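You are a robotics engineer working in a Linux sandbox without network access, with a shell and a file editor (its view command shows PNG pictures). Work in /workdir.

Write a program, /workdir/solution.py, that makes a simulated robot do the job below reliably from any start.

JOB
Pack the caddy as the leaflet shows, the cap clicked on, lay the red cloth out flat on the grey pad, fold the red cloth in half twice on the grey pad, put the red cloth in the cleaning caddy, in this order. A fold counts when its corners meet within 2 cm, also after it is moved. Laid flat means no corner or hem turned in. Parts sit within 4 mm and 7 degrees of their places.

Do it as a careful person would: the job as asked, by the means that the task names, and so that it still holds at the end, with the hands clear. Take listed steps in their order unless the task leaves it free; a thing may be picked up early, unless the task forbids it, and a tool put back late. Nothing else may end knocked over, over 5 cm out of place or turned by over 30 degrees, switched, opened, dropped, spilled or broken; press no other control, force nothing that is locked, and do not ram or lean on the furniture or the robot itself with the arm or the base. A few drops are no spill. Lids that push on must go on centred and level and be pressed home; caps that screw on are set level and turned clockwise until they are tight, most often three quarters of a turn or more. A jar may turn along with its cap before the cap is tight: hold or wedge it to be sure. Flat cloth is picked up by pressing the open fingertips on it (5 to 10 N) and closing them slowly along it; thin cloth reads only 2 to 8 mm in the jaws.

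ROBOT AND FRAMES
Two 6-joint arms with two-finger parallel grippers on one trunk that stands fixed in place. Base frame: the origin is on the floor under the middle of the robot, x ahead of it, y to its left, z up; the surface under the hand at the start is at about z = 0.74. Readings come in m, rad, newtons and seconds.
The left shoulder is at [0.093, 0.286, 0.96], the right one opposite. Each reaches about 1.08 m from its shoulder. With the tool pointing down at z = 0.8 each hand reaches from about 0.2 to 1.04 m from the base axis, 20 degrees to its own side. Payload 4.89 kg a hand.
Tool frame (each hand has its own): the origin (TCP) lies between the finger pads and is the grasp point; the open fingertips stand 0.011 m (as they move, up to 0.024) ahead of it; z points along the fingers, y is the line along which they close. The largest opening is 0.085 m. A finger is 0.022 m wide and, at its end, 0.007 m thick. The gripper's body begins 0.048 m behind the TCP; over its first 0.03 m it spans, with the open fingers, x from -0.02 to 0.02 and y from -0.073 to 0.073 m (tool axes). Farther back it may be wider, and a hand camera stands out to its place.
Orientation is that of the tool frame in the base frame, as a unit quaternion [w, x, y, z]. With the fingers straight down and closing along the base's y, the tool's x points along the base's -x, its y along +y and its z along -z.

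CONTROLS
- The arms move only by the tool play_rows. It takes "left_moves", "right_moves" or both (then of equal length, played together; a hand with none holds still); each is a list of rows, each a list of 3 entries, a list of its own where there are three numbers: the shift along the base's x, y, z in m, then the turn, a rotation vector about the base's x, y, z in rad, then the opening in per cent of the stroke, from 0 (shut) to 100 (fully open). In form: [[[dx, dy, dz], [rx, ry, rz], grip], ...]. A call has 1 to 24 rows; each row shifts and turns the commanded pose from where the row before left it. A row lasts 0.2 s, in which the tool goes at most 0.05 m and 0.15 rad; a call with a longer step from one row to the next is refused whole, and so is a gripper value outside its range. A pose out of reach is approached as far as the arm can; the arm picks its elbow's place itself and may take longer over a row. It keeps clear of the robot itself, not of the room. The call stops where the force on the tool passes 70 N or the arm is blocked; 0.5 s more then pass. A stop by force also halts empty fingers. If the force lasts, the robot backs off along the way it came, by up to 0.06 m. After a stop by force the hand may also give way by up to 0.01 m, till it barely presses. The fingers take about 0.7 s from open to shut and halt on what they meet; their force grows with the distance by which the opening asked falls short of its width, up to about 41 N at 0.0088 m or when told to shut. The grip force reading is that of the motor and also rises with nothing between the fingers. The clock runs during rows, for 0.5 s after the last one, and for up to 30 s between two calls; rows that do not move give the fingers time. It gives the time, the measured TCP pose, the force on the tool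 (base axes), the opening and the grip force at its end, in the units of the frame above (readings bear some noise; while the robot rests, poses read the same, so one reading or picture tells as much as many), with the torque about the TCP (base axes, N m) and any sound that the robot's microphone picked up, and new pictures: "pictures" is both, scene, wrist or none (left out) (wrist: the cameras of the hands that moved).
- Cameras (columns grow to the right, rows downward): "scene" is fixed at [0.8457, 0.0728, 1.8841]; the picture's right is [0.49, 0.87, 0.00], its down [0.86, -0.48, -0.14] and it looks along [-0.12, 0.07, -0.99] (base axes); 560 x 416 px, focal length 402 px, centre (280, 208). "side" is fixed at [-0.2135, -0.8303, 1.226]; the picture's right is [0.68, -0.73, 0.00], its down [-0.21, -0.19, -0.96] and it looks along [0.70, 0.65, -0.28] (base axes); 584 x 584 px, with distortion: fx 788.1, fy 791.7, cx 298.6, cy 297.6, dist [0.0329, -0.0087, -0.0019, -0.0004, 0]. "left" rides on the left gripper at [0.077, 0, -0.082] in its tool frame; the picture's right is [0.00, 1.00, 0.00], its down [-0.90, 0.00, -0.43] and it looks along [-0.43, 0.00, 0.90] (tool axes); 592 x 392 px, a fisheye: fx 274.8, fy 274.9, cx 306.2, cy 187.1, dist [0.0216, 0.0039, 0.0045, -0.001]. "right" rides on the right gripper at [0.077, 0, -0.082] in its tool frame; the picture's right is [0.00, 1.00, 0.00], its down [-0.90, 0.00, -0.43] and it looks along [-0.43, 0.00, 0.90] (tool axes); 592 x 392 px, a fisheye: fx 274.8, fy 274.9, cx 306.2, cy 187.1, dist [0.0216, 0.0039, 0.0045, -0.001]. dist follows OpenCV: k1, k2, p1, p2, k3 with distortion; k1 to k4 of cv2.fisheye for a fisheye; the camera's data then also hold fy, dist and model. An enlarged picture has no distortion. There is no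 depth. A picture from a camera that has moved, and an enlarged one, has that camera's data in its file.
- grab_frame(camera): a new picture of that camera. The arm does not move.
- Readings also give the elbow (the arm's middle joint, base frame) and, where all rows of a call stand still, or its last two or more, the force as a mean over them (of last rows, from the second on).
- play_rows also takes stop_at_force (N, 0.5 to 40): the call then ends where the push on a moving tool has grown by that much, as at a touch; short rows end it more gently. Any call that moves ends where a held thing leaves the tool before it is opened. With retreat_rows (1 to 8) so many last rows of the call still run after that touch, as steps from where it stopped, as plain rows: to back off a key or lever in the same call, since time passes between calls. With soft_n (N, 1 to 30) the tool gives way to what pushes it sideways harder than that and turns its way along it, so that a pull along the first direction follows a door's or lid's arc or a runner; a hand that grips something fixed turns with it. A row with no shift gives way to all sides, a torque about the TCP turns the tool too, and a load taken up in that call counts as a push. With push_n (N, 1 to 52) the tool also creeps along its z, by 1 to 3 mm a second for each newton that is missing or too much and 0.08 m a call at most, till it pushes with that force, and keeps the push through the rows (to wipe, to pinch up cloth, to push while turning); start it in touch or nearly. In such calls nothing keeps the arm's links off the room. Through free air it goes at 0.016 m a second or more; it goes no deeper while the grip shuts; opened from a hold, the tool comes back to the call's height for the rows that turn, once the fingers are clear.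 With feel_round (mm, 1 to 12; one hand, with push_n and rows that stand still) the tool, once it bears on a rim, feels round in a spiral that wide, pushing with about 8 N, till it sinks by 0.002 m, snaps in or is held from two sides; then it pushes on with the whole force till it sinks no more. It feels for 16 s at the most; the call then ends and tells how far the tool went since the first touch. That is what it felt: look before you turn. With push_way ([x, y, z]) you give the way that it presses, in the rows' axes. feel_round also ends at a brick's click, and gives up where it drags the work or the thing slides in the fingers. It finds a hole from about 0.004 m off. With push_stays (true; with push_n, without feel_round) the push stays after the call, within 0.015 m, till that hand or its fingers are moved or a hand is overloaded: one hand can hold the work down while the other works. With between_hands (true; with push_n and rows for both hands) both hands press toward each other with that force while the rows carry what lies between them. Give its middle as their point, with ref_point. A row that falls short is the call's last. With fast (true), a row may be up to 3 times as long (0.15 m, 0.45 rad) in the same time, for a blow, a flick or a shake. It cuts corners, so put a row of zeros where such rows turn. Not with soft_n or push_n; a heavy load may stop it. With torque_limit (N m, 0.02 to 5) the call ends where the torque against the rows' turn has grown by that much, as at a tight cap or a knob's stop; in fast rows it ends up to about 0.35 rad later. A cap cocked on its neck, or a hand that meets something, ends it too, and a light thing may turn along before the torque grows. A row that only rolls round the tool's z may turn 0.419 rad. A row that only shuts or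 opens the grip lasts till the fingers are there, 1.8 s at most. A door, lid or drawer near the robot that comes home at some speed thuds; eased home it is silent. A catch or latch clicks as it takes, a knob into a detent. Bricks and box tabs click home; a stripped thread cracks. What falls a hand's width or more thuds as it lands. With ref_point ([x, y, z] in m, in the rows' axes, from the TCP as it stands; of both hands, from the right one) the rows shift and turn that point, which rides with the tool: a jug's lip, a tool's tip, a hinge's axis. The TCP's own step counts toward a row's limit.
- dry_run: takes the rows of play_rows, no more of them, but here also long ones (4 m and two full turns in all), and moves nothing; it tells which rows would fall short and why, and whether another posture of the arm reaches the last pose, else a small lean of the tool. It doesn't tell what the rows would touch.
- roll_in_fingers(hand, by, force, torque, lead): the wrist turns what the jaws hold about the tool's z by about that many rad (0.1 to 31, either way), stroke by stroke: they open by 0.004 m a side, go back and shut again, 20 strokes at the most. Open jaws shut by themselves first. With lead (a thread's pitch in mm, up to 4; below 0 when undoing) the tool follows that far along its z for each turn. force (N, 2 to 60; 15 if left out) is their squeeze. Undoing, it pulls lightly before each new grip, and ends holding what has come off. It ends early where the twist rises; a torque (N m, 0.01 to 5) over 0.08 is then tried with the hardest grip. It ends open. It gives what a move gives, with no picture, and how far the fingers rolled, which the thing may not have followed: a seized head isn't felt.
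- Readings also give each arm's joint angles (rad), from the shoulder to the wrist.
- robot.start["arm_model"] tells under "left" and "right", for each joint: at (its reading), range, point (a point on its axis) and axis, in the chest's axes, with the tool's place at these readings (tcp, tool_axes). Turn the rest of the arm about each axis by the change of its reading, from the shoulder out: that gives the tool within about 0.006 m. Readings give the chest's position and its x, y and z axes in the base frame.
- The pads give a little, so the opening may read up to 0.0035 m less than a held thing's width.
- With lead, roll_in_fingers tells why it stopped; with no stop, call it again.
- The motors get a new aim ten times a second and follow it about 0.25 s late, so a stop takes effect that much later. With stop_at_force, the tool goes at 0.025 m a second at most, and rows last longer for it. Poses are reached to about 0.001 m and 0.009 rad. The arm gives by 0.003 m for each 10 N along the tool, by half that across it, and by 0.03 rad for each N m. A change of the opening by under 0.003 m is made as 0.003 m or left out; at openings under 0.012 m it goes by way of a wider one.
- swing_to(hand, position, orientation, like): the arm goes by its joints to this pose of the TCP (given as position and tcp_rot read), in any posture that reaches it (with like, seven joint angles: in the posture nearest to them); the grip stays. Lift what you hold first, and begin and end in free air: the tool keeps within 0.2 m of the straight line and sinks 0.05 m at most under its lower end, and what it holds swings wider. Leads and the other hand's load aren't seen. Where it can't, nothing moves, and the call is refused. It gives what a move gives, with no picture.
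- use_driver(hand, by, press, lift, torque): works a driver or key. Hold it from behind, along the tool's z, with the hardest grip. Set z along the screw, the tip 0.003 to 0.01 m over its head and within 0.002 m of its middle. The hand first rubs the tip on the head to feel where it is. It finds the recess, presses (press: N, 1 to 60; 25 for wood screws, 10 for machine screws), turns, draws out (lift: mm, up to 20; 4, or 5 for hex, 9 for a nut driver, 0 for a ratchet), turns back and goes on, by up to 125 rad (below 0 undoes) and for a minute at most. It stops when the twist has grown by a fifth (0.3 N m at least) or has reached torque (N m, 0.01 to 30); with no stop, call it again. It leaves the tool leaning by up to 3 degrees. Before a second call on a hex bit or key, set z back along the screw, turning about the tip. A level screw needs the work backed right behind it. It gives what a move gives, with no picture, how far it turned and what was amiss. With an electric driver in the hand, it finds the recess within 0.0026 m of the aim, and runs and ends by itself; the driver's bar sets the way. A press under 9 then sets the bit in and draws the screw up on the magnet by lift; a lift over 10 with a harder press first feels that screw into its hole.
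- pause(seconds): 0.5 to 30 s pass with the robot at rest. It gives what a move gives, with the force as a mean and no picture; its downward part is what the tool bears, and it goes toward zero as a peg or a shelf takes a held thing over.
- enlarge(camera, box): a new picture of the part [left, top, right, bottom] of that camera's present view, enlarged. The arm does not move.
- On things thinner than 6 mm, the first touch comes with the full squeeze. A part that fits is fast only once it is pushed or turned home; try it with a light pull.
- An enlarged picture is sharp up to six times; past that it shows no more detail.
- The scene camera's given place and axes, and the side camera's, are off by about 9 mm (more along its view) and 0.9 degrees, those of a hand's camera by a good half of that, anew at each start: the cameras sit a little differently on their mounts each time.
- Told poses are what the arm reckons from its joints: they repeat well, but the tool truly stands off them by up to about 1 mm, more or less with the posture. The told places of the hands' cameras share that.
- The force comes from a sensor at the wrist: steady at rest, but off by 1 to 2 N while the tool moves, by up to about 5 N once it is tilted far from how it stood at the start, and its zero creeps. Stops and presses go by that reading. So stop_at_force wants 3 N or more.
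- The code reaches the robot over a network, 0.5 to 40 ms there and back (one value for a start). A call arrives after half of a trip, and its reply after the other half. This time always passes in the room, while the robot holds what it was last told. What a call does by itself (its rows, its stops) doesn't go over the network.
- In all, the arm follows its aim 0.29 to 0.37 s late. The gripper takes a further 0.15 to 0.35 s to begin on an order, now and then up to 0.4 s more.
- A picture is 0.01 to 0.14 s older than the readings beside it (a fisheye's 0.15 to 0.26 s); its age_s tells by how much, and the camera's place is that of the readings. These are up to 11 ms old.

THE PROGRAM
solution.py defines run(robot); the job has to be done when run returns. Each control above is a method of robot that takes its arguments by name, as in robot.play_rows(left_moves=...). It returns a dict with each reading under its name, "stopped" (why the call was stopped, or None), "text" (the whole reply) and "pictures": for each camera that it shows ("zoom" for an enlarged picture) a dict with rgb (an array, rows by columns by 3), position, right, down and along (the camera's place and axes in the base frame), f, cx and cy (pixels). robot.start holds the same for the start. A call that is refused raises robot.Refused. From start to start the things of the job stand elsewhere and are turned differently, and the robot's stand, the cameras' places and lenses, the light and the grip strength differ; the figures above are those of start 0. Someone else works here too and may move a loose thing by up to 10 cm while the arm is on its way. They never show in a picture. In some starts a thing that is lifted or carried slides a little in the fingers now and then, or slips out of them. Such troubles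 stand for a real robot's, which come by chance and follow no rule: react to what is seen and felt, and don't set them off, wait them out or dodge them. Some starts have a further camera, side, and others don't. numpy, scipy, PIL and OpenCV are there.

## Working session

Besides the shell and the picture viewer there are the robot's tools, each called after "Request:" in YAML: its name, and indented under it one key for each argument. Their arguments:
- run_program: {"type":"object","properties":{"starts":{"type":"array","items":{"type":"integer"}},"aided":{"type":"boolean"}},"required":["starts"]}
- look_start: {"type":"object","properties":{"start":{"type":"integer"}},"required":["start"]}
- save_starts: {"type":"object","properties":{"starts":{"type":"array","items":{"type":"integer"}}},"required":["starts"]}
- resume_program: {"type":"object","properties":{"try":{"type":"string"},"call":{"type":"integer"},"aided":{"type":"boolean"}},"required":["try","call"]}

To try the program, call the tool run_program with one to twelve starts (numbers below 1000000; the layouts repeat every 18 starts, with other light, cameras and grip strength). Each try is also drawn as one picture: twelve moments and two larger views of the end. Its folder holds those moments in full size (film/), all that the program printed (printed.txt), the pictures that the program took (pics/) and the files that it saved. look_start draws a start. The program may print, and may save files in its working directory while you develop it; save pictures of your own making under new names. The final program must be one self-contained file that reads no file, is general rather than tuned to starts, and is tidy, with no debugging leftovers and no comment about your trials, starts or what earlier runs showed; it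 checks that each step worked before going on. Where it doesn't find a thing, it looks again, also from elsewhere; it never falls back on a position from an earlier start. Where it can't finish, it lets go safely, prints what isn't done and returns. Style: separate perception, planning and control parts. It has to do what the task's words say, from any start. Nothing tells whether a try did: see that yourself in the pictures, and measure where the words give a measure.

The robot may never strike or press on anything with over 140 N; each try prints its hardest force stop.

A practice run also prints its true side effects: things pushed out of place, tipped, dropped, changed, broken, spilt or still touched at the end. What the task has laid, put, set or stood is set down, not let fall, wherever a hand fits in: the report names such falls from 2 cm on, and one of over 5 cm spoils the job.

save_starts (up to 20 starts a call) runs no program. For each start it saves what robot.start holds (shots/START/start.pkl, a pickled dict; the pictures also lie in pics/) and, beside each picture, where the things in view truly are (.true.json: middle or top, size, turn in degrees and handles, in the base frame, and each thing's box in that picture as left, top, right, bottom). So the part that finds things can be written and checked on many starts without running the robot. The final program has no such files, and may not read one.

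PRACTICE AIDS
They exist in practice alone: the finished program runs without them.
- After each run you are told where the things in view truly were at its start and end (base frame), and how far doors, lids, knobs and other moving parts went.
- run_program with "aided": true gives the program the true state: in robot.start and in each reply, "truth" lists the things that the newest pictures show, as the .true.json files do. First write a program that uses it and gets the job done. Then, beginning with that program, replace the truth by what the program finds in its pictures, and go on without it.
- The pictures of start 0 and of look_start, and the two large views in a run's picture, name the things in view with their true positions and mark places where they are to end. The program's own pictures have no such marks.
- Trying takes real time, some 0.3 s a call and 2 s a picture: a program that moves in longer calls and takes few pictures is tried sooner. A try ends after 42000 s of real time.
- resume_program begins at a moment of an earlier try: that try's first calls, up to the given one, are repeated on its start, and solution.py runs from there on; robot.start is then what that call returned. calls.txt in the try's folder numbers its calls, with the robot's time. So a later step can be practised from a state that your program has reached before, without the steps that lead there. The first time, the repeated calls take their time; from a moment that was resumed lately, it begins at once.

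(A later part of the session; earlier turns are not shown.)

```bash
cd /workdir/dev; ls; ls ../runs 2>/dev/null | tail -5; ls /workdir; wc -l src/*.py
```

```text
b1.py
b2.py
b3.py
b_a.py
b_p.py
b_q.py
b_s.py
b_x1.py
b_y1.py
build.py
c1.py
clean.py
dbg.py
e1.py
e2.py
e21.py
e3.py
e4.py
e5.py
e6.py
e7.py
e8.py
e9.py
ed.py
f1.py
f2.py
fake.py
fake2.py
fake_stow.py
fakebody.py
grid.py
lib.py
mk.py
mont.py
rr.py
see.sh
seq.py
show.sh
src
t1.py
t10.py
t11.py
t12.py
t13.py
t14.py
t15.py
t16.py
t17.py
t18.py
t2.py
t3.py
t4.py
t5.py
t6.py
t7.py
t8.py
t9.py
t_bot.py
t_brush.py
t_cal.py
t_cloth.py
t_col.py
t_data.py
t_elbow.py
t_end.py
t_felt.py
t_flat.py
t_folds.py
t_heap.py
t_heaps.py
t_held.py
t_hem.py
t_inhand.py
t_inhand2.py
t_lay.py
t_meas.py
t_parts.py
t_plan.py
t_prop.py
t_rake.py
t_sheet.py
tools.py
undef.py
v_.py
var.py
x_cloth.py
051_start115
051_start116
051_start117
051_start118
051_start119
dev
pics
runs
shots
solution.py
start0
v
    31 src/00_head.py
   114 src/10_geom.py
   190 src/20_camera.py
   138 src/25_edges.py
   182 src/30_fixtures.py
   278 src/35_parts.py
   239 src/40_cloth.py
   124 src/50_kin.py
   127 src/55_room.py
   172 src/57_grasps.py
   523 src/60_holds.py
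   150 src/70_ctl.py
   329 src/72_survey.py
   238 src/75_pack.py
   374 src/80_fold.py
    68 src/90_job.py
  3277 total
```

```bash
cd /workdir; ls runs | tail -14; cat runs/051_start115/printed.txt; echo ----; cat runs/051_start114/printed.txt; echo; cat dev/src/75_pack.py
```

```text
050_start97
050_start98
051_start108
051_start109
051_start110
051_start111
051_start112
051_start113
051_start114
051_start115
051_start116
051_start117
051_start118
051_start119
Trying again, as stopped in row 16 (left hand): the held thing left the tool; the commanded pose is now the measured one.
Trying again, as the dusting brush does not go into its place.
Trying again, as the dusting brush does not go into its place.
Trying again, as the dusting brush does not go into its place.
Trying again, as stopped in row 12 (left hand): the held thing left the tool; the commanded pose is now the measured one.
The job is done.
----
Trying again, as stopped in row 4 (right hand): the held thing left the tool; the commanded pose is now the measured one.
Trying again, as stopped in row 8 (right hand): the held thing left the tool; the commanded pose is now the measured one.
Trying again, as stopped in row 12 (right hand): the held thing left the tool; the commanded pose is now the measured one.
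Trying again, as stopped in row 4 (right hand): the held thing left the tool; the commanded pose is now the measured one.
Trying again, as the mister bottle does not go into its place.
Trying again, as stopped in row 4 (right hand): the held thing left the tool; the commanded pose is now the measured one.
Starting afresh with the cloth, as the fold is not neat: its sides measure [294, 147, 308, 152] mm.
The job is done.

# ======================================================================================
# Control: packing the caddy
# ======================================================================================

CAP_DEPTH = 0.026


class Packer:
    """Takes each part to its seat."""

    def __init__(self, rig, room, survey):
        self.rig, self.room, self.survey = rig, room, survey
        self.sighted, self.misses = None, 0

    def pack(self, part):
        """Moves the part till it is seen to sit in its place."""
        room, planner = self.room, PartPlanner(part, self.rig.arms, self.room)
        troubled, near = False, room.pad.p
        for _ in self.rig.attempts(30):
            try:
                if troubled:
                    self.free_hands()
                    room.loose.pop(part, None)
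                    troubled = False
                if self.advance(part, planner, near):
                    room.packed.add(part)
                    del room.loose[part]
                    return
            except Trouble as trouble:
                log("TROUBLE", trouble)  #D
                print("Trying again, as %s." % trouble)
                troubled = True
                near = next((self.rig.pose(hand).p for hand in HANDS if not self.rig.parked(hand)), near)
        raise Hopeless("the %s does not get into its place" % part.name)

    def advance(self, part, planner, near):
        """Takes the part one move nearer to its seat; tells whether it sat there already.

        A part that no hand can take, or that has been missed several times running, is raked out first.
        """
        room = self.room
        if part not in room.loose:
            self.survey.find(part, near)
        if self.in_seat(part) and self.finish(part):
            return True
        if part is CAP and not self.survey.cap_known:
            self.survey.check_cap()
        self.misses += 1
        transfer = planner.first_transfer(room.loose[part]) if self.misses % 5 else None
        if transfer: log(part.name, transfer.hand, transfer.source.p, transfer.target.p, round(transfer.cost, 1), transfer.grasp.width, transfer.grasp.depth)  #D
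        if transfer is None:
            self.rake(part, planner.raking(room.loose[part]))
        elif self.pick(part, transfer):
            self.misses = 0
            self.deliver(part, transfer)
        return False

    def in_seat(self, part, proud=0.025):
        """Whether the part stands in its place, at most this much too high."""
        pose, seat = self.room.loose[part], self.room.seat(part)
        return (np.linalg.norm((pose.p - seat.p)[:2]) < 0.007 and pose.p[2] - seat.p[2] < proud
                and part.offset(pose, seat)[1] < 0.14)

    def finish(self, part):
        """Presses the cap on, or a part home that stands proud; tells whether it then sits well."""
        if part is CAP or not self.in_seat(part, 0.004):
            self.press(part, (20.0, 35.0, 50.0) if part is CAP else (8.0,))
            self.room.loose.pop(part)
            self.survey.check_seat(part)
            if part not in self.room.loose:
                raise Trouble("the %s has left its place" % part.name)
        return self.in_seat(part, 0.005)

    def rake(self, part, stroke):
        """Sets the shut fingertips on the part and draws it along."""
        if stroke is None:
            self.survey.distrust(part)
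            raise Trouble("no hand can take the %s where it seems to be" % part.name)
        rig, (hand, tool, way) = self.rig, stroke
        log("  RAKE", hand, tool.p, way)  #D
        rig.park(other_hand(hand))
        rig.travel(hand, tool.raised(0.06), 0.0)
        if (rig.move({hand: tool.raised(0.025)}, step=0.01, stop_at_force=4.0)
                or rig.move({hand: tool.raised(-0.004)}, step=0.002, stop_at_force=4.0)):
            rig.grip({hand: 0.0}, rows=6, push_n=5.0, push_way=[0, 0, -1])
        rig.move({hand: rig.pose(hand).shifted(RAKE * way)}, step=0.004, stop_at_force=12.0)
        rig.move({hand: rig.arms[hand].drawn_in(rig.pose(hand).raised(0.06))})
        del self.room.loose[part]

    def pick(self, part, transfer):
        """Takes the part up, unless it turns out to be elsewhere."""
        rig, hand, grasp, source = self.rig, transfer.hand, transfer.grasp, transfer.source
        rig.park(other_hand(hand))
        for high in (True, False):
            ready = backed_off(source @ grasp.tool, STAND_OFF)
            if high:
                lowest = placed_balls(ready, STROKE)[:, 2].min()
                ready = rig.arms[hand].drawn_in(ready.raised(max(self.room.table + 0.16 - lowest, 0.03)))
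            rig.travel(hand, ready, grasp.opening)
            source = part.nearest_twin(self.survey.check_loose(hand, part), source)
            shift, twist = part.offset(source, transfer.source)
            if shift > 0.012 or twist > 0.2:
                return False
        tool = source @ grasp.tool
        rig.move({hand: backed_off(tool, STAND_OFF - 0.01)})
        if rig.move({hand: tool}, step=0.005, stop_at_force=8.0):
            raise Trouble("the fingers met something on their way to the %s" % part.name)
        del self.room.loose[part]
        rig.grip({hand: grasp.closing})
        held = rig.pose(hand).inverse() @ source
        rig.loads[hand] = (part, grasp.tool.inverse().shifted((held.p - grasp.tool.inverse().p) * [1, 0, 1]))
        log("  held", part.name, off(rig, part, rig.pose(hand) @ rig.loads[hand][1]))  #D
        self.check_grip(hand, grasp)
        self.sighted = self.survey.in_hand(hand) if part is BRUSH else None
        rig.move({hand: rig.pose(hand).raised(0.045)}, step=0.015)
        self.check_grip(hand, grasp)
        return True

    def holding(self, hand):
        return self.rig.squeeze(hand) > 3.0 and self.rig.gap(hand) > self.rig.asked[hand] + 0.0008

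    def check_grip(self, hand, grasp):
        if not self.holding(hand) or self.rig.gap(hand) > grasp.width + 0.003:
            part, self.rig.loads[hand] = self.rig.loads[hand][0], None
            raise Trouble("the fingers do not hold the %s" % part.name)

    def follow_pivot(self, hand):
        """Notes how a long part has swung in the fingers since it was last sighted there."""
        sighted = self.sighted and self.survey.in_hand(hand)
        if sighted:
            part, held = self.rig.loads[hand]
            self.rig.loads[hand], self.sighted = (part, sighted @ self.sighted.inverse() @ held), sighted
            log("  pivot: tip moved", (1000 * (self.rig.pose(hand).R @ (self.rig.loads[hand][1].apply([0, 0, -0.067]) - held.apply([0, 0, -0.067])))).round(1))  #D

    def carrying(self, hand, pose):
        """The tool's pose that puts the held part at this pose."""
        return pose @ self.rig.loads[hand][1].inverse()

    def deliver(self, part, transfer):
        """Puts the held part where the transfer ends."""
        if np.linalg.norm(transfer.target.p - self.room.seat(part).p) > 0.03:
            self.set_down(transfer.hand, transfer.target, transfer.grasp.opening)
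        else:
            self.insert(transfer.hand, part, transfer)
            self.release(transfer.hand, transfer.grasp.width + 0.014)
            self.survey.check_seat(part)

    def set_down(self, hand, target, opening):
        rig = self.rig
        tool = self.carrying(hand, target)
        rig.travel(hand, tool.raised(SLIDE + 0.015))
        if not rig.move({hand: tool.raised(0.005)}, step=0.004, stop_at_force=4.0):
            rig.move({hand: tool.raised(-0.006)}, step=0.0015, stop_at_force=3.0)
        part = rig.loads[hand][0]
        self.room.loose[part], self.survey.views[part] = target, []
        self.release(hand, opening)

    def release(self, hand, opening):
        rig = self.rig
        rig.grip({hand: opening})
        rig.loads[hand] = None
        rig.move({hand: rig.arms[hand].drawn_in(backed_off(rig.pose(hand), STAND_OFF))}, step=0.02)

    def insert(self, hand, part, transfer):
        rig, room = self.rig, self.room
        depth = CAP_DEPTH if part is CAP else Caddy.SOCKET_DEPTH

        def seated():
            return self.carrying(hand, part.nearest_twin(room.seat(part), transfer.target))

        for _ in range(2):
            for _ in range(3):
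                rig.travel(hand, seated().raised(depth + SLIDE + 0.005))
                self.check_grip(hand, transfer.grasp)
                if self.survey.check_caddy(hand, room.seat(part).raised(depth).p) < 0.01:
                    break
            self.follow_pivot(hand)
            if self.lower(hand, seated(), depth, 0.004 if part is CAP else 0.018):
                return
            rig.move({hand: rig.pose(hand).raised(SLIDE)}, step=0.01)
        raise Trouble("the %s does not go into its place" % part.name)

    def lower(self, hand, seated, depth, least):
        """Lowers the held part by touch, as it may have slid down; tells if it went in by least or more."""
        rig = self.rig

        def height():
            return rig.pose(hand).p[2] - seated.p[2]

        rig.move({hand: seated.raised(depth + SLIDE)}, step=0.01)
        touched = (rig.move({hand: seated.raised(depth + 0.005)}, step=0.004, stop_at_force=4.0)
                   or rig.move({hand: seated.raised(depth - 0.008)}, step=0.0015, stop_at_force=4.0))
        rim = max(height(), depth)
        log("  lowered", touched, round(1000 * height(), 1))  #D
        if touched and not rig.heard("snap"):
            rig.grip({hand: rig.asked[hand]}, rows=2, push_n=9.0, feel_round=3.0, push_way=[0, 0, -1])
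        if rig.heard("snap"):
            return True
        if height() > rim - 0.0015:
            return False
        rig.move({hand: rig.pose(hand).raised(0.006 - height())}, step=0.004, stop_at_force=12.0)
        if rig.heard("snap"):
            return True
        rig.move({hand: rig.pose(hand).raised(-0.004 - height())}, step=0.0015, stop_at_force=8.0)
        log("  down", round(1000 * height(), 1))  #D
        return not touched or rig.heard("snap") or height() < rim - least

    def press(self, part, forces):
        """Presses a part home with the shut fingertips, harder and harder until it clicks."""
        rig, room = self.rig, self.room

        def on_top():
            top = room.seat(part).raised(part.size[2] / 2 + finger_reach(0.0)).p
            return Pose(top, tool_axes(rig.arms["right"].outward(top)))

        rig.park("left")
        rig.travel("right", on_top().raised(0.06), 0.0)
        self.survey.check_caddy("right", room.seat(part).p)
        rig.move({"right": on_top().raised(0.035)}, step=0.02)
        if not rig.move({"right": on_top().raised(0.008)}, step=0.004, stop_at_force=4.0):
            rig.move({"right": on_top().raised(-0.005)}, step=0.002, stop_at_force=4.0)
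        for force in forces:
            rig.grip({"right": 0.0}, rows=6, push_n=force)
            if rig.heard("snap", "click"):
                break
        rig.move({"right": on_top().raised(0.06)}, step=0.02)

    def free_hands(self):
        """Sets a held part down on the pad, and backs the hands away from where they worked."""
        rig = self.rig
        for hand in HANDS:
            if rig.loads[hand] and self.holding(hand):
                part, held = rig.loads[hand]
                grasp = Grasp(held.inverse(), rig.gap(hand) + 0.005, 0.0, 0.019)
                place = PartPlanner(part, rig.arms, self.room).resting_place(hand, grasp)
                self.set_down(hand, place, grasp.opening)
            elif not rig.parked(hand):
                self.release(hand, min(rig.gap(hand) + 0.015, STROKE))
```

```bash
cd /workdir; cat dev/src/72_survey.py dev/src/90_job.py
```

```text
# ======================================================================================
# Control: looking
# ======================================================================================

class Survey:
    """Takes pictures, and keeps the room up to date with what they show."""

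    def __init__(self, rig, room):
        self.rig, self.room = rig, room
        self.views = {part: [] for part in PARTS}
        self.phantoms = []
        self.cap_known = False

    def begin(self):
        """Finds the pad and the table, and from the pad's outline how each camera sits on its mount."""
        rig, room = self.rig, self.room
        rig.move(PARKING)
        scene = rig.look("scene")
        room.pad = seen = Pad.spot(scene) or self.search_pad()
        room.leaflet = spot_leaflet(scene, room.pad)
        for _ in range(2):
            views = self.pad_views("left") + self.pad_views("right")
            guess = next(filter(None, map(Pad.spot, views)), room.pad)
            room.pad, shares = calibrate(guess, views, 0.05, 0.01)
            log("calibrated", room.pad.p, np.round(shares, 2))  #D
            if np.median(shares) > 0.6:
                break
        room.pad = calibrate(self.touch_pad(), views, 0.005)[0]
        log("touched", room.pad.p)  #D
        rig.park()
        aim_camera(scene, seen.p, room.pad.p)
        calibrate(room.pad, [rig.zoom("scene", room.pad.p, 0.56)], 1e-5)
        room.outline = spot_table(scene, room.pad)
        runs = np.arange(Pad.SIDE / 2, 0.4, 0.002)
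        room.brink = runs[within(room.outline, room.pad.apply(np.outer(runs, [-1, 0, 0])))].max(initial=runs[0])
        self.touch_brink()

    def search_pad(self):
        """Looks for the pad again, then with each hand's camera from high up."""
        rig = self.rig
        pad = Pad.spot(rig.look("scene"))
        for hand in HANDS:
            if pad is None:
                rig.move({hand: Pose([0.55, 0.12 * SIDES[hand], 1.15], tool_axes())})
                pad = Pad.spot(rig.look(hand))
                rig.move({hand: PARKING[hand]})
        if pad is None:
            raise Hopeless("the grey pad is not to be seen")
        return pad

    def touch_brink(self):
        """Feels with the side of the shut fingers just where the table ends."""
        rig, room = self.rig, self.room
        ahead = room.pad.R[:, 0]
        tool = Pose(room.pad.apply([-room.brink - 0.011, -0.05, finger_reach(0.0) - 0.018]),
                    tool_axes(bearing(ahead)))
        rig.travel("right", tool.shifted(-0.04 * ahead), 0.0)
        touched = (rig.move({"right": tool.shifted(-0.008 * ahead)}, step=0.005, stop_at_force=4.0)
                   or rig.move({"right": tool.shifted(0.012 * ahead)}, step=0.001, stop_at_force=3.0))
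        if touched:
            room.brink -= (rig.pose("right").p - tool.p) @ ahead
        log("brink", touched, room.brink, room.pad.p[0] - room.brink, rig.force("right"))  #D
        rig.move({"right": tool.shifted(-0.04 * ahead)})

    def touch_pad(self):
        """The pad's pose, with its height as the shut fingertips feel it."""
        rig, pad = self.rig, self.room.pad
        tool = Pose(pad.apply([-0.08, -0.06, finger_reach(0.0)]), tool_axes())
        rig.travel("right", tool.raised(0.04), 0.0)
        touched = (rig.move({"right": tool.raised(0.006)}, step=0.005, stop_at_force=4.0)
                   or rig.move({"right": tool.raised(-0.008)}, step=0.001, stop_at_force=3.0))
        height = rig.pose("right").p[2] - tool.p[2]
        rig.move({"right": tool.raised(0.04)})
        return pad.raised(height) if touched and abs(height) < 0.006 else pad

    def pad_views(self, hand):
        """Views of the pad from all round, taken with one hand."""
        rig, side, views = self.rig, SIDES[hand], []
        rig.park(other_hand(hand))
        for yaws, leans in (((0.0,), (0.45,)), ((-1.5 * side, -1.2 * side), (-0.2, 0.0, 0.2)),
                            ((0.0,), (-0.1, 0.1)), ((1.5 * side, 1.2 * side), (-0.2, 0.0, 0.2)),
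                            ((2.6 * side, 2.2 * side), (-0.5, -0.7))):
            pose = plan_look(rig.arms[hand], rig.cameras[hand].mount, self.room.pad.p, 0.38,
                             self.room, yaws, leans)
            if pose:
                rig.travel(hand, pose)
                views.append(rig.look(hand))
        return views

    def screened(self, view, without=None):
        return view.behind(self.room.boxes(without, cloth=False))

    def overview(self):
        """Finds the caddy, the leaflet, the loose parts and the cloth with the scene camera."""
        rig, room = self.rig, self.room
        rig.park()
        scene = rig.look("scene")
        room.leaflet = spot_leaflet(scene, room.pad)
        guesses = list(filter(None, [Caddy.spot(scene, room.table), room.caddy])) or [self.search_caddy()]
        zooms, fits = [rig.zoom("scene", guesses[0].raised(Caddy.HEIGHT).p, 0.42)], []
        for room.caddy in guesses:
            fits.append(Caddy.refine(room.caddy, [zooms[0].behind(room.part_boxes())], 0.01))
        log("  caddy fits", [round(fit[1], 2) for fit in fits])  #D
        room.caddy = max(fits, key=lambda fit: fit[1])[0]
        earlier, room.loose = room.loose, {}
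        for part in (BOTTLE, ERASER, BRUSH, CAP):
            if part in room.packed:
                continue
            hints = [scene.on_level(middle, room.table + 0.02)
                     for middle in colour_blobs(self.screened(scene), part.key, room.outline)[:3]]
            best = FAIR_FIT
            for hint in ([earlier[part].p] if part in earlier else []) + hints:
                view = next((z for z in zooms if z.frames(hint, 75)), None)
                if view is None:
                    view = rig.zoom("scene", hint, 0.42)
                    zooms.append(view)
                best = max(best, self.spot(part, view, best))
                if best > SURE_FIT:
                    break
        room.heap = spot_heap(scene.behind(room.part_boxes()), room.table, room.outline)
        told(self)  #D

    def places(self, near):
        """Points all over the table, from this one outward."""
        pad = self.room.pad
        grid = pad.apply(brick((-0.08, 0.14), (-0.55, -0.3, 0.0, 0.3, 0.55), (0.0,)))
        return [at_height(near, pad.p[2])] + sorted(grid, key=lambda point: np.linalg.norm(point - near))

    def scan(self, near):
        """Yields enlarged views of the whole table from above."""
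        self.rig.park()
        for point in self.places(near):
            yield self.rig.zoom("scene", point, 0.42)

    def sweep(self, near):
        """Yields slanting views of the whole table, taken with the hands from two sides."""
        for yaws, point in itertools.product(((0.0, 0.6, -0.6), (1.3, -1.3)), self.places(near)):
            hand = HANDS[int(point[1] < self.room.pad.p[1])]
            if self.peer(hand, point, 0.36, yaws=yaws, leans=(0.3, 0.45, 0.15, 0.0)):
                yield self.rig.zoom(hand, point, 0.42)

    def search_caddy(self):
        """Looks for the caddy with the hands' cameras."""
        for view in self.sweep(self.room.pad.p):
            caddy = Caddy.spot(self.rig.look(view.camera.name), self.room.table)
            if caddy:
                self.rig.park()
                return caddy
        raise Hopeless("the caddy is not to be seen")

    def cloth(self):
        """Finds the caddy and the cloth, and takes the cloth's shape; with a hand's camera if need be."""
        room = self.room
        self.overview()
        for view in itertools.chain([None], self.sweep(room.pad.p)):
            if view:
                room.heap = spot_heap(view.behind(room.part_boxes()), room.table, room.outline)
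            if room.heap:
                middle = at_height(room.heap.pose.p, room.level_at(room.heap.pose.p) + 0.002)
                size = max(2 * np.linalg.norm(room.heap.half[:2]) + 0.06, 0.3)
                sheet = self.cloth_round(middle, size, view.camera.name if view else "scene")
                if sheet.share:
                    return sheet
        raise Hopeless("the cloth is not to be seen")

    def cloth_round(self, middle, size, camera="scene"):
        """The cloth as an enlarged view of this size shows it round a point."""
        view = self.rig.zoom(camera, middle, size).behind(self.room.part_boxes() + [self.room.leaflet])
        return Sheet(view, middle, size + 0.04, self.room.outline)

    def spot(self, part, view, least):
        """Seeks a part in a view and notes its pose if the fit passes least; returns the fit, or zero."""
        view = self.screened(view, part)
        pose, score = spot_part(part, view, self.room.outline, self.room.level_at, phantoms=self.phantoms)
        log("  spot", part.name, view.camera.name, round(score, 2), pose and pose.p)  #D
        if score > least:
            self.room.loose[part], self.views[part] = pose, [view]
            self.cap_known &= part is not CAP
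        return score if score > least else 0.0

    def distrust(self, part):
        """Forgets where a part was seen, and is wary of that place for the next few looks."""
        self.phantoms = self.phantoms[-1:] + [self.room.loose.pop(part).p]

    def peer(self, hand, point, distance, **choices):
        """Takes the hand's camera to where it looks at the point; tells whether it could."""
        rig = self.rig
        pose = plan_look(rig.arms[hand], rig.cameras[hand].mount, point, distance, self.room, **choices)
        if pose:
            rig.park(other_hand(hand))
            rig.travel(hand, pose, STROKE)
        return pose is not None

    def find(self, part, near):
        """Looks for a part from above, in its seat, in the caddy, and from a point on all over the table."""
        room = self.room
        self.overview()
        seen = room.loose.get(part)
        if seen is None or np.linalg.norm((seen.p - room.seat(part).p)[:2]) < 0.03:
            self.check_seat(part)
        if room.loose.get(part) is seen and (seen is None or room.in_caddy(seen.p, 0.015)):
            self.check_tray(part)
        views = itertools.chain(self.scan(near), self.sweep(near))
        if part not in room.loose and not any(self.spot(part, view, GOOD_FIT) for view in views):
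            raise Hopeless("the %s is not to be seen" % part.name)

    def check_tray(self, part):
        """Seeks a part that has fallen into the caddy or onto its walls, from above and then from aside."""
        rig, room = self.rig, self.room
        rig.park()
        view = rig.zoom("scene", room.caddy.p, 0.42).behind(room.part_boxes(part) + [room.leaflet])
        pose, score = max((spot_part(model, view, room.outline, lambda _: room.table + height, PROPPED)
                           for model in ([part, FELT] if part is ERASER else [part])
                           for height in (Caddy.FLOOR, Caddy.WALL_HEIGHT)), key=lambda fit: fit[1])
        log("  on the caddy", round(score, 2), pose and off(rig, part, pose))  #D
        if score > FAIR_FIT and self.peer("right", pose.p, 0.24, leans=np.arange(0.2, 0.9, 0.1)):
            views = [view, self.close_up("right", part, pose)]
            pose, score = refine_part(part, pose, views, PROPPED, WIDE_REACHES)
            log("  from aside", round(score, 2), off(rig, part, pose))  #D
            if score > FAIR_FIT + 0.05:
                room.loose[part], self.views[part] = pose, views

    def close_up(self, hand, part, pose):
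        return self.screened(self.rig.zoom(hand, pose.p, 1.1 * part.size.max() + 0.05), part)

    def check_loose(self, hand, part):
        """Takes a close look at a loose part, and finds it anew if it has been moved."""
        room = self.room
        view = self.close_up(hand, part, room.loose[part])
        pose, score = reconsider(part, refine_part(part, room.loose[part], [view]), view)
        unmoved = np.linalg.norm(pose.p - room.loose[part].p) < 0.004
        log("  check", part.name, round(score, 2), off(self.rig, part, pose))  #D
        if score > GOOD_FIT:
            self.views[part] = self.views[part][-2:] + [view] if unmoved else [view]
            room.loose[part] = refine_part(part, pose, self.views[part], reaches=(0.004, 0.003))[0]
            log("  joint", len(self.views[part]), off(self.rig, part, room.loose[part]))  #D
            return room.loose[part]
        propped, score = refine_part(part, pose, self.views[part][-2:] + [view], PROPPED, WIDE_REACHES)
        log("  propped", round(score, 2), off(self.rig, part, propped))  #D
        if not self.spot(part, self.rig.zoom(hand, pose.p, 0.4), max(score, SURE_FIT) - 0.04):
            if score < GOOD_FIT:
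                self.distrust(part)
                raise Trouble("the %s is not where it was seen" % part.name)
            room.loose[part], self.views[part] = propped, self.views[part] + [view]
        return room.loose[part]

    def in_hand(self, hand):
        """The held part's pose in the tool's frame as the hand's camera shows it; None if it does not."""
        tool, (part, held) = self.rig.pose(hand), self.rig.loads[hand]
        view = self.close_up(hand, part, tool @ held).seen_from(tool)
        tips = Pose([0.0, 0.0, finger_reach(self.rig.gap(hand))])
        guesses = [tips @ Pose(np.zeros(3), turn([0.0, pivot, 0.0])) @ tips.inverse() @ held
                   for pivot in (0.0, 0.15, -0.15)]
        pose, share = max((fit_pose(part, guess, [view], GRIPPED, (0.008, 0.004, 0.002, 0.001))
                           for guess in guesses), key=lambda fit: fit[1])
        log("  in hand", part.name, round(share, 2), (1000 * (pose.p - held.p)).round(1), np.degrees(turn_between(held.R, pose.R)).round(1), off(self.rig, part, tool @ pose))  #D
        return pose if share > 0.35 else None

    def check_cap(self):
        """Looks at an end of the loose cap, to tell its open end from its top."""
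        rig, room = self.rig, self.room
        cap = room.loose[CAP]
        for hand in sorted(HANDS, key=lambda h: np.linalg.norm(cap.p - rig.arms[h].base)):
            endwise = wrap(bearing(cap.R[:, 2]) - rig.arms[hand].outward(cap.p), math.pi)
            choices = {} if abs(cap.R[2, 2]) > 0.7 else dict(
                yaws=endwise + np.array([0.0, 0.5, -0.5, 0.8, -0.8]), leans=(0.35, 0.6))
            if self.peer(hand, cap.p, 0.22, **choices):
                cap = self.check_loose(hand, CAP)
                view = self.views[CAP][-1]
                seen = refine_part(CAP, cap, [view], reaches=(0.003, 0.0015))[0]
                facing = cap.R[:, 2] @ unit(view.pose.p - cap.p)
                log("  hollow", round(hollowness(view, seen), 2), round(facing, 2))  #D
                if abs(facing) > 0.3:
                    if (hollowness(view, seen) > 0.2) == (facing > 0):
                        room.loose[CAP] = Pose(cap.p, cap.R * [1, -1, -1])
                    self.cap_known = True
                    return

    def check_caddy(self, hand, point):
        """Takes a close look at the caddy round a point; returns how far that point has moved."""
        rig, room = self.rig, self.room
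        part, held = rig.loads[hand] or (None, None)
        screens = room.part_boxes(part) + (part.boxes(rig.pose(hand) @ held) if part else [])
        before = room.caddy
        pose, share = Caddy.refine(before, [rig.zoom(hand, point, 0.3).behind(screens)])
        log("  caddy", round(share, 2), caddy_off(rig, pose))  #D
        if share < FAIR_FIT:
            wide = rig.look(hand).behind(screens)
            guesses = [before, Caddy.spot(rig.look("scene"), room.table), Caddy.spot(wide, room.table)]
            pose, share = max((Caddy.refine(guess, [wide], 0.02) for guess in guesses if guess),
                              key=lambda fit: fit[1])
            log("  caddy anew", round(share, 2), caddy_off(rig, pose))  #D
            if share < 0.4:
                raise Trouble("the caddy is not where it was seen")
        room.caddy = pose
        return np.linalg.norm((pose @ before.inverse()).apply(point) - point)

    def track_caddy(self, screen):
        """Looks at the caddy past the hands and a screen."""
        rig, room = self.rig, self.room
        before, screens = room.caddy, room.part_boxes() + [screen]
        pose, share = Caddy.refine(before, [rig.zoom("scene", before.p, 0.42).behind(screens)], 0.01)
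        log("  tracked", round(share, 2), caddy_off(rig, pose))  #D
        if share < FAIR_FIT:
            guess = Caddy.spot(rig.look("scene"), room.table) or before
            pose, share = Caddy.refine(guess, [rig.zoom("scene", guess.p, 0.42).behind([screen])], 0.02)
            log("  tracked anew", round(share, 2), caddy_off(rig, pose))  #D
        if share > FAIR_FIT:
            room.caddy = pose

    def check_seat(self, part):
        """Looks at a part's place; a part that is seen there counts as loose at that pose."""
        room = self.room
        elsewhere, room.loose[part] = room.loose.get(part), room.seat(part).raised(0.01)
        reached = self.peer("right", room.seat(part).p, 0.24, leans=np.arange(0.2, 0.9, 0.1))
        del room.loose[part]
        if not reached:
            raise Trouble("the caddy is out of reach")
        self.check_caddy("right", room.seat(part).p)
        seat = room.seat(part)
        view = self.close_up("right", part, seat)
        fits = [refine_part(part, seat.raised(height), [view], (0.001, 0.001, 0.004, 0.03, 0.03, 0.05),
                            (0.006, 0.004, 0.002)) for height in (0.0, 0.01, 0.02)]
        pose, score = max(fits, key=lambda fit: fit[1] - 4.0 * abs(fit[0].p[2] - seat.p[2]))
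        log("  seated", part.name, [round(f[1], 2) for f in fits], (pose.p - seat.p) * 1000, round(part.offset(pose, seat)[1], 3), off(self.rig, part, pose))  #D
        if score > 0.45:
            room.loose[part], self.views[part] = pose, []
        elif elsewhere:
            room.loose[part] = elsewhere
# ======================================================================================
# The job
# ======================================================================================

class Job:
    """Takes the steps in their order, and keeps the list of what is still to do."""

    CLOTH_STEPS = ["lay the cloth flat", "fold it once", "fold it again", "put it in the caddy"]

    def __init__(self, robot):
        room = Room()
        self.rig = Rig(robot, room)
        self.survey = Survey(self.rig, room)
        self.packer = Packer(self.rig, room, self.survey)
        self.folder = Folder(self.rig, room, self.survey)
        self.to_do = ["pack the " + part.name for part in PARTS] + self.CLOTH_STEPS

    def work(self):
        self.survey.begin()
        checkpoint(self.rig, "begin")  #D
        for part in PARTS:
            self.survey.overview()
            self.packer.pack(part)
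            self.to_do.pop(0)
            checkpoint(self.rig, part.name.split()[-1])  #D
        for attempt in self.rig.attempts(8):
            self.to_do = list(self.CLOTH_STEPS)
            try:
                if attempt:
                    self.folder.free_hands()
                return self.see_to_cloth()
            except Trouble as trouble:
                print("Starting afresh with the cloth, as %s." % trouble)
                log("TROUBLE afresh", trouble)  #D
        raise Hopeless("the cloth does not come out right")

    def see_to_cloth(self):
        quad = self.folder.lay_flat()
        checkpoint(self.rig, "flat")  #D
        self.to_do.pop(0)
        quad, keeper, spine = self.folder.fold_once(quad)
        self.to_do.pop(0)
        quad = self.folder.fold_again(quad, keeper, spine)
        self.to_do.pop(0)
        self.folder.stow(quad, -SIDES[keeper])
        self.to_do.pop(0)

    def let_go(self):
        """Sets down what the hands hold and takes them clear, as far as that can be done."""
        worker = self.packer if len(self.to_do) > len(self.CLOTH_STEPS) else self.folder
        for step in (worker.free_hands, self.rig.park):
            try:
                step()
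            except Trouble as trouble:
                print("While letting go: %s." % trouble)


def run(robot):
    debug_start(robot)  #D
    job = Job(robot)
    try:
        job.work()
    except (Trouble, Hopeless) as reason:
        log("GIVING UP", reason)  #D
        print("Giving up, as %s." % reason)
        job.let_go()
    except Exception: log(traceback.format_exc())  #D
    print("Not done: %s." % ", ".join(job.to_do) if job.to_do else "The job is done.")
```

```bash
cd /workdir/runs/051_start115; wc -l calls.txt; sed -n 1,400p calls.txt | cut -c1-170 | grep -n -i -E "feel|stopped|left the" | head -60; ls film; ls pics | wc -l
```

```text
636 calls.txt
00_0s.png
01_50s.png
02_124s.png
03_185s.png
04_292s.png
05_536s.png
06_667s.png
07_833s.png
08_959s.png
09_1055s.png
10_1278s.png
11_1315s.png
304
```

View /workdir/runs/051_start115/film.png

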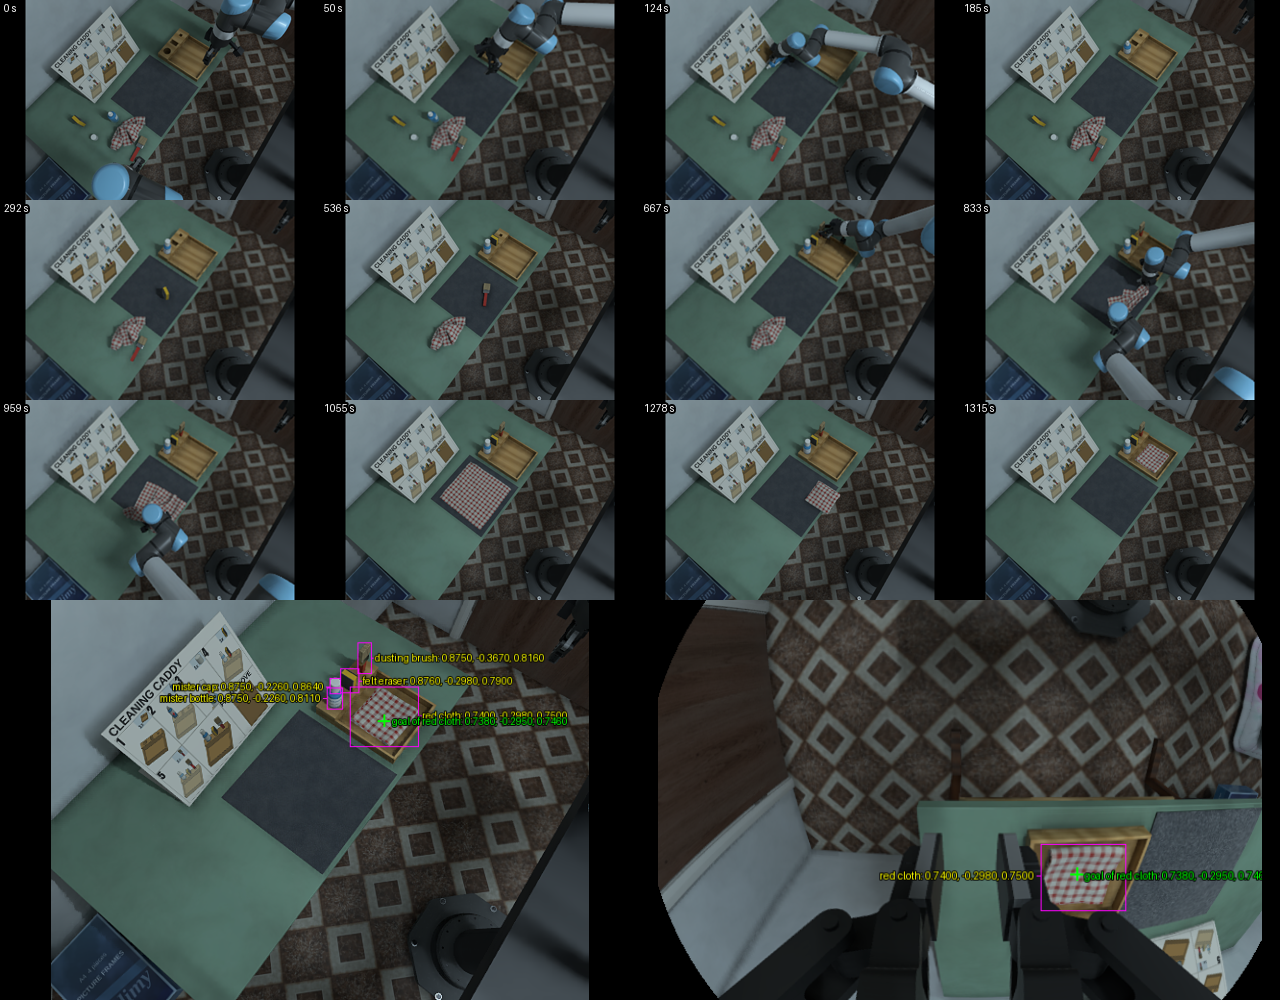

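```bash
cd /workdir/runs/051_start115; sed -n 195,345p calls.txt | cut -c1-200; ls pics | sed -n 1,304p | tr '\n' ' ' | cut -c1-4000
```

```text
195 322.0 s play_rows
196 324.2 s play_rows
197 326.1 s play_rows
198 327.6 s play_rows
199 331.1 s play_rows
200 332.1 s pause
201 332.1 s enlarge
202 332.2 s enlarge
203 335.4 s play_rows
204 336.4 s pause
205 336.4 s grab_frame
206 336.8 s enlarge
207 336.9 s enlarge
208 343.6 s play_rows
209 344.6 s pause
210 344.6 s enlarge
211 346.9 s play_rows
212 347.9 s pause
213 347.9 s enlarge
214 349.0 s play_rows
215 352.1 s play_rows
216 354.2 s play_rows
217 355.3 s pause
218 355.3 s enlarge
219 356.8 s play_rows
220 362.1 s play_rows
221 363.1 s pause
222 363.1 s enlarge
223 363.1 s enlarge
224 364.3 s play_rows
225 366.4 s play_rows
226 368.6 s play_rows
227 385.9 s play_rows
228 387.2 s play_rows
229 388.8 s play_rows
230 390.3 s play_rows
231 391.2 s play_rows
232 392.3 s pause
233 392.3 s enlarge
234 392.3 s enlarge
235 393.2 s play_rows
236 395.3 s play_rows
237 397.7 s play_rows
238 415.0 s play_rows
239 416.3 s play_rows
240 418.0 s play_rows
241 419.5 s play_rows
242 425.2 s play_rows
243 428.0 s play_rows
244 429.4 s play_rows
245 430.9 s play_rows
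246 436.2 s play_rows
247 437.3 s pause
248 437.3 s grab_frame
249 437.7 s enlarge
250 437.7 s enlarge
251 443.9 s play_rows
252 444.9 s pause
253 444.9 s enlarge
254 446.3 s play_rows
255 447.3 s pause
256 447.3 s enlarge
257 448.4 s play_rows
258 451.5 s play_rows
259 453.4 s play_rows
260 454.4 s pause
261 454.4 s enlarge
262 456.0 s play_rows
263 461.4 s play_rows
264 462.4 s pause
265 462.4 s enlarge
266 462.5 s enlarge
267 463.4 s play_rows
268 465.5 s play_rows
269 467.3 s play_rows
270 484.6 s play_rows
271 486.0 s play_rows
272 487.9 s play_rows
273 489.4 s play_rows
274 490.3 s play_rows
275 491.3 s pause
276 491.4 s enlarge
277 491.4 s enlarge
278 492.5 s play_rows
279 494.6 s play_rows
280 496.5 s play_rows
281 513.8 s play_rows
282 515.1 s play_rows
283 517.1 s play_rows
284 518.6 s play_rows
285 523.0 s play_rows
286 525.9 s play_rows
287 528.4 s play_rows
288 529.9 s play_rows
289 531.4 s play_rows
290 535.3 s play_rows
291 536.3 s pause
292 536.3 s grab_frame
293 536.7 s enlarge
294 536.8 s enlarge
295 541.5 s play_rows
296 542.5 s pause
297 542.5 s enlarge
298 544.0 s play_rows
299 545.0 s pause
300 545.0 s enlarge
301 546.1 s play_rows
302 549.1 s play_rows
303 551.3 s play_rows
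304 552.3 s pause
305 552.3 s enlarge
306 553.8 s play_rows
307 558.4 s play_rows
308 559.4 s pause
309 559.4 s enlarge
310 559.5 s enlarge
311 560.4 s play_rows
312 562.5 s play_rows
313 564.3 s play_rows
314 581.6 s play_rows
315 583.0 s play_rows
316 584.7 s play_rows
317 586.2 s play_rows
318 587.1 s play_rows
319 588.1 s pause
320 588.1 s enlarge
321 588.2 s enlarge
322 589.3 s play_rows
323 591.4 s play_rows
324 593.3 s play_rows
325 610.6 s play_rows
326 611.9 s play_rows
327 613.8 s play_rows
328 615.2 s play_rows
329 619.7 s play_rows
330 622.4 s play_rows
331 624.5 s play_rows
332 625.8 s play_rows
333 627.3 s play_rows
334 631.3 s play_rows
335 632.3 s pause
336 632.3 s grab_frame
337 632.7 s enlarge
338 632.8 s enlarge
339 637.4 s play_rows
340 638.4 s pause
341 638.4 s enlarge
342 639.8 s play_rows
343 640.8 s pause
344 640.8 s enlarge
345 641.9 s play_rows
000_left.json 000_left.png 000_right.json 000_right.png 000_scene.json 000_scene.png 000_side.json 000_side.png 003_scene.json 003_scene.png 006_left.json 006_left.png 010_left.json 010_left.png 014_left.json 014_left.png 017_left.json 017_left.png 021_left.json 021_left.png 026_right.json 026_right.png 030_right.json 030_right.png 034_right.json 034_right.png 037_right.json 037_right.png 041_right.json 041_right.png 050_zoom.json 050_zoom.png 059_scene.json 059_scene.png 060_zoom.json 060_zoom.png 061_zoom.json 061_zoom.png 062_zoom.json 062_zoom.png 066_zoom.json 066_zoom.png 069_zoom.json 069_zoom.png 082_scene.json 082_scene.png 083_zoom.json 083_zoom.png 084_zoom.json 084_zoom.png 085_zoom.json 085_zoom.png 086_zoom.json 086_zoom.png 097_scene.json 097_scene.png 098_zoom.json 098_zoom.png 099_zoom.json 099_zoom.png 100_zoom.json 100_zoom.png 101_zoom.json 101_zoom.png 105_zoom.json 105_zoom.png 108_zoom.json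 108_zoom.png 117_zoom.json 117_zoom.png 130_zoom.json 130_zoom.png 131_zoom.json 131_zoom.png 134_scene.json 134_scene.png 135_zoom.json 135_zoom.png 136_zoom.json 136_zoom.png 137_zoom.json 137_zoom.png 140_zoom.json 140_zoom.png 144_zoom.json 144_zoom.png 147_zoom.json 147_zoom.png 155_zoom.json 155_zoom.png 168_zoom.json 168_zoom.png 169_zoom.json 169_zoom.png 172_zoom.json 172_zoom.png 182_zoom.json 182_zoom.png 183_zoom.json 183_zoom.png 186_scene.json 186_scene.png 187_zoom.json 187_zoom.png 188_zoom.json 188_zoom.png 189_zoom.json 189_zoom.png 192_zoom.json 192_zoom.png 195_zoom.json 195_zoom.png 210_zoom.json 210_zoom.png 213_zoom.json 213_zoom.png 222_zoom.json 222_zoom.png 233_zoom.json 233_zoom.png 234_zoom.json 234_zoom.png 237_scene.json 237_scene.png 238_zoom.json 238_zoom.png 239_zoom.json 239_zoom.png 242_zoom.json 242_zoom.png 245_zoom.json 245_zoom.png 251_zoom.json 251_zoom.png 255_zoom.json 255_zoom.png 256_zoom.json 256_zoom.png 267_zoom.json 267_zoom.png 268_zoom.json 268_zoom.png 284_scene.json 284_scene.png 285_zoom.json 285_zoom.png 286_zoom.json 286_zoom.png 289_zoom.json 289_zoom.png 292_zoom.json 292_zoom.png 297_zoom.json 297_zoom.png 302_zoom.json 302_zoom.png 303_zoom.json 303_zoom.png 314_zoom.json 314_zoom.png 315_zoom.json 315_zoom.png 331_scene.json 331_scene.png 332_zoom.json 332_zoom.png 333_zoom.json 333_zoom.png 336_zoom.json 336_zoom.png 339_zoom.json 339_zoom.png 344_zoom.json 344_zoom.png 348_zoom.json 348_zoom.png 349_zoom.json 349_zoom.png 360_zoom.json 360_zoom.png 361_zoom.json 361_zoom.png 377_scene.json 377_scene.png 378_zoom.json 378_zoom.png 379_zoom.json 379_zoom.png 382_zoom.json 382_zoom.png 385_zoom.json 385_zoom.png 390_zoom.json 390_zoom.png 394_zoom.json 394_zoom.png 395_zoom.json 395_zoom.png 406_zoom.json 406_zoom.png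 407_zoom.json 407_zoom.png 410_scene.json 410_scene.png 411_zoom.json 411_zoom.png 412_zoom.json 412_zoom.png 432_scene.json 432_scene.png 433_zoom.json 433_zoom.png 434_zoom.json 434_zoom.png 449_zoom.json 449_zoom.png 456_scene.json 456_scene.png 457_zoom.json 457_zoom.png 458_zoom.json 458_zoom.png 474_zoom.json 474_zoom.png 481_scene.json 481_scene.png 482_zoom.json 482_zoom.png 483_zoom.json 483_zoom.png 499_zoom.json 499_zoom.png 506_scene.json 506_scene.png 507_zoom.json 507_zoom.png 508_zoom.json 508_zoom.png 524_zoom.json 524_zoom.png 532_scene.json 532_scene.png 533_zoom.json 533_zoom.png 534_zoom.json 534_zoom.png 548_zoom.json 548_zoom.png 556_scene.json 556_scene.png 557_zoom.json 557_zoom.png 558_zoom.json 558_zoom.png 569_scene.json 569_scene.png 570_zoom.json 570_zoom.png 571_zoom.json 571_zoom.png 582_scene.json 582_scene.png 583_zoom.json 583_zoom.png 584_zoom.json 584_zoom.png 596_zoom.json 596_zoom.png 603_scene.json 603_scene.png 604_zoom.json 604_zoom.png 605_zoom.json 605_zoom.png 616_scene.json 616_scene.png 617_zoom.json 617_zoom.png 618_zoom.json 618_zoom.png 634_zoom.json 634_zoom.png 643_zoom.json 643_zoom.png 654_scene.json 654_scene.png 655_zoom.json 655_zoom.png 656_zoom.json 656_zoom.png 665_scene.json 665_scene.pn
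```

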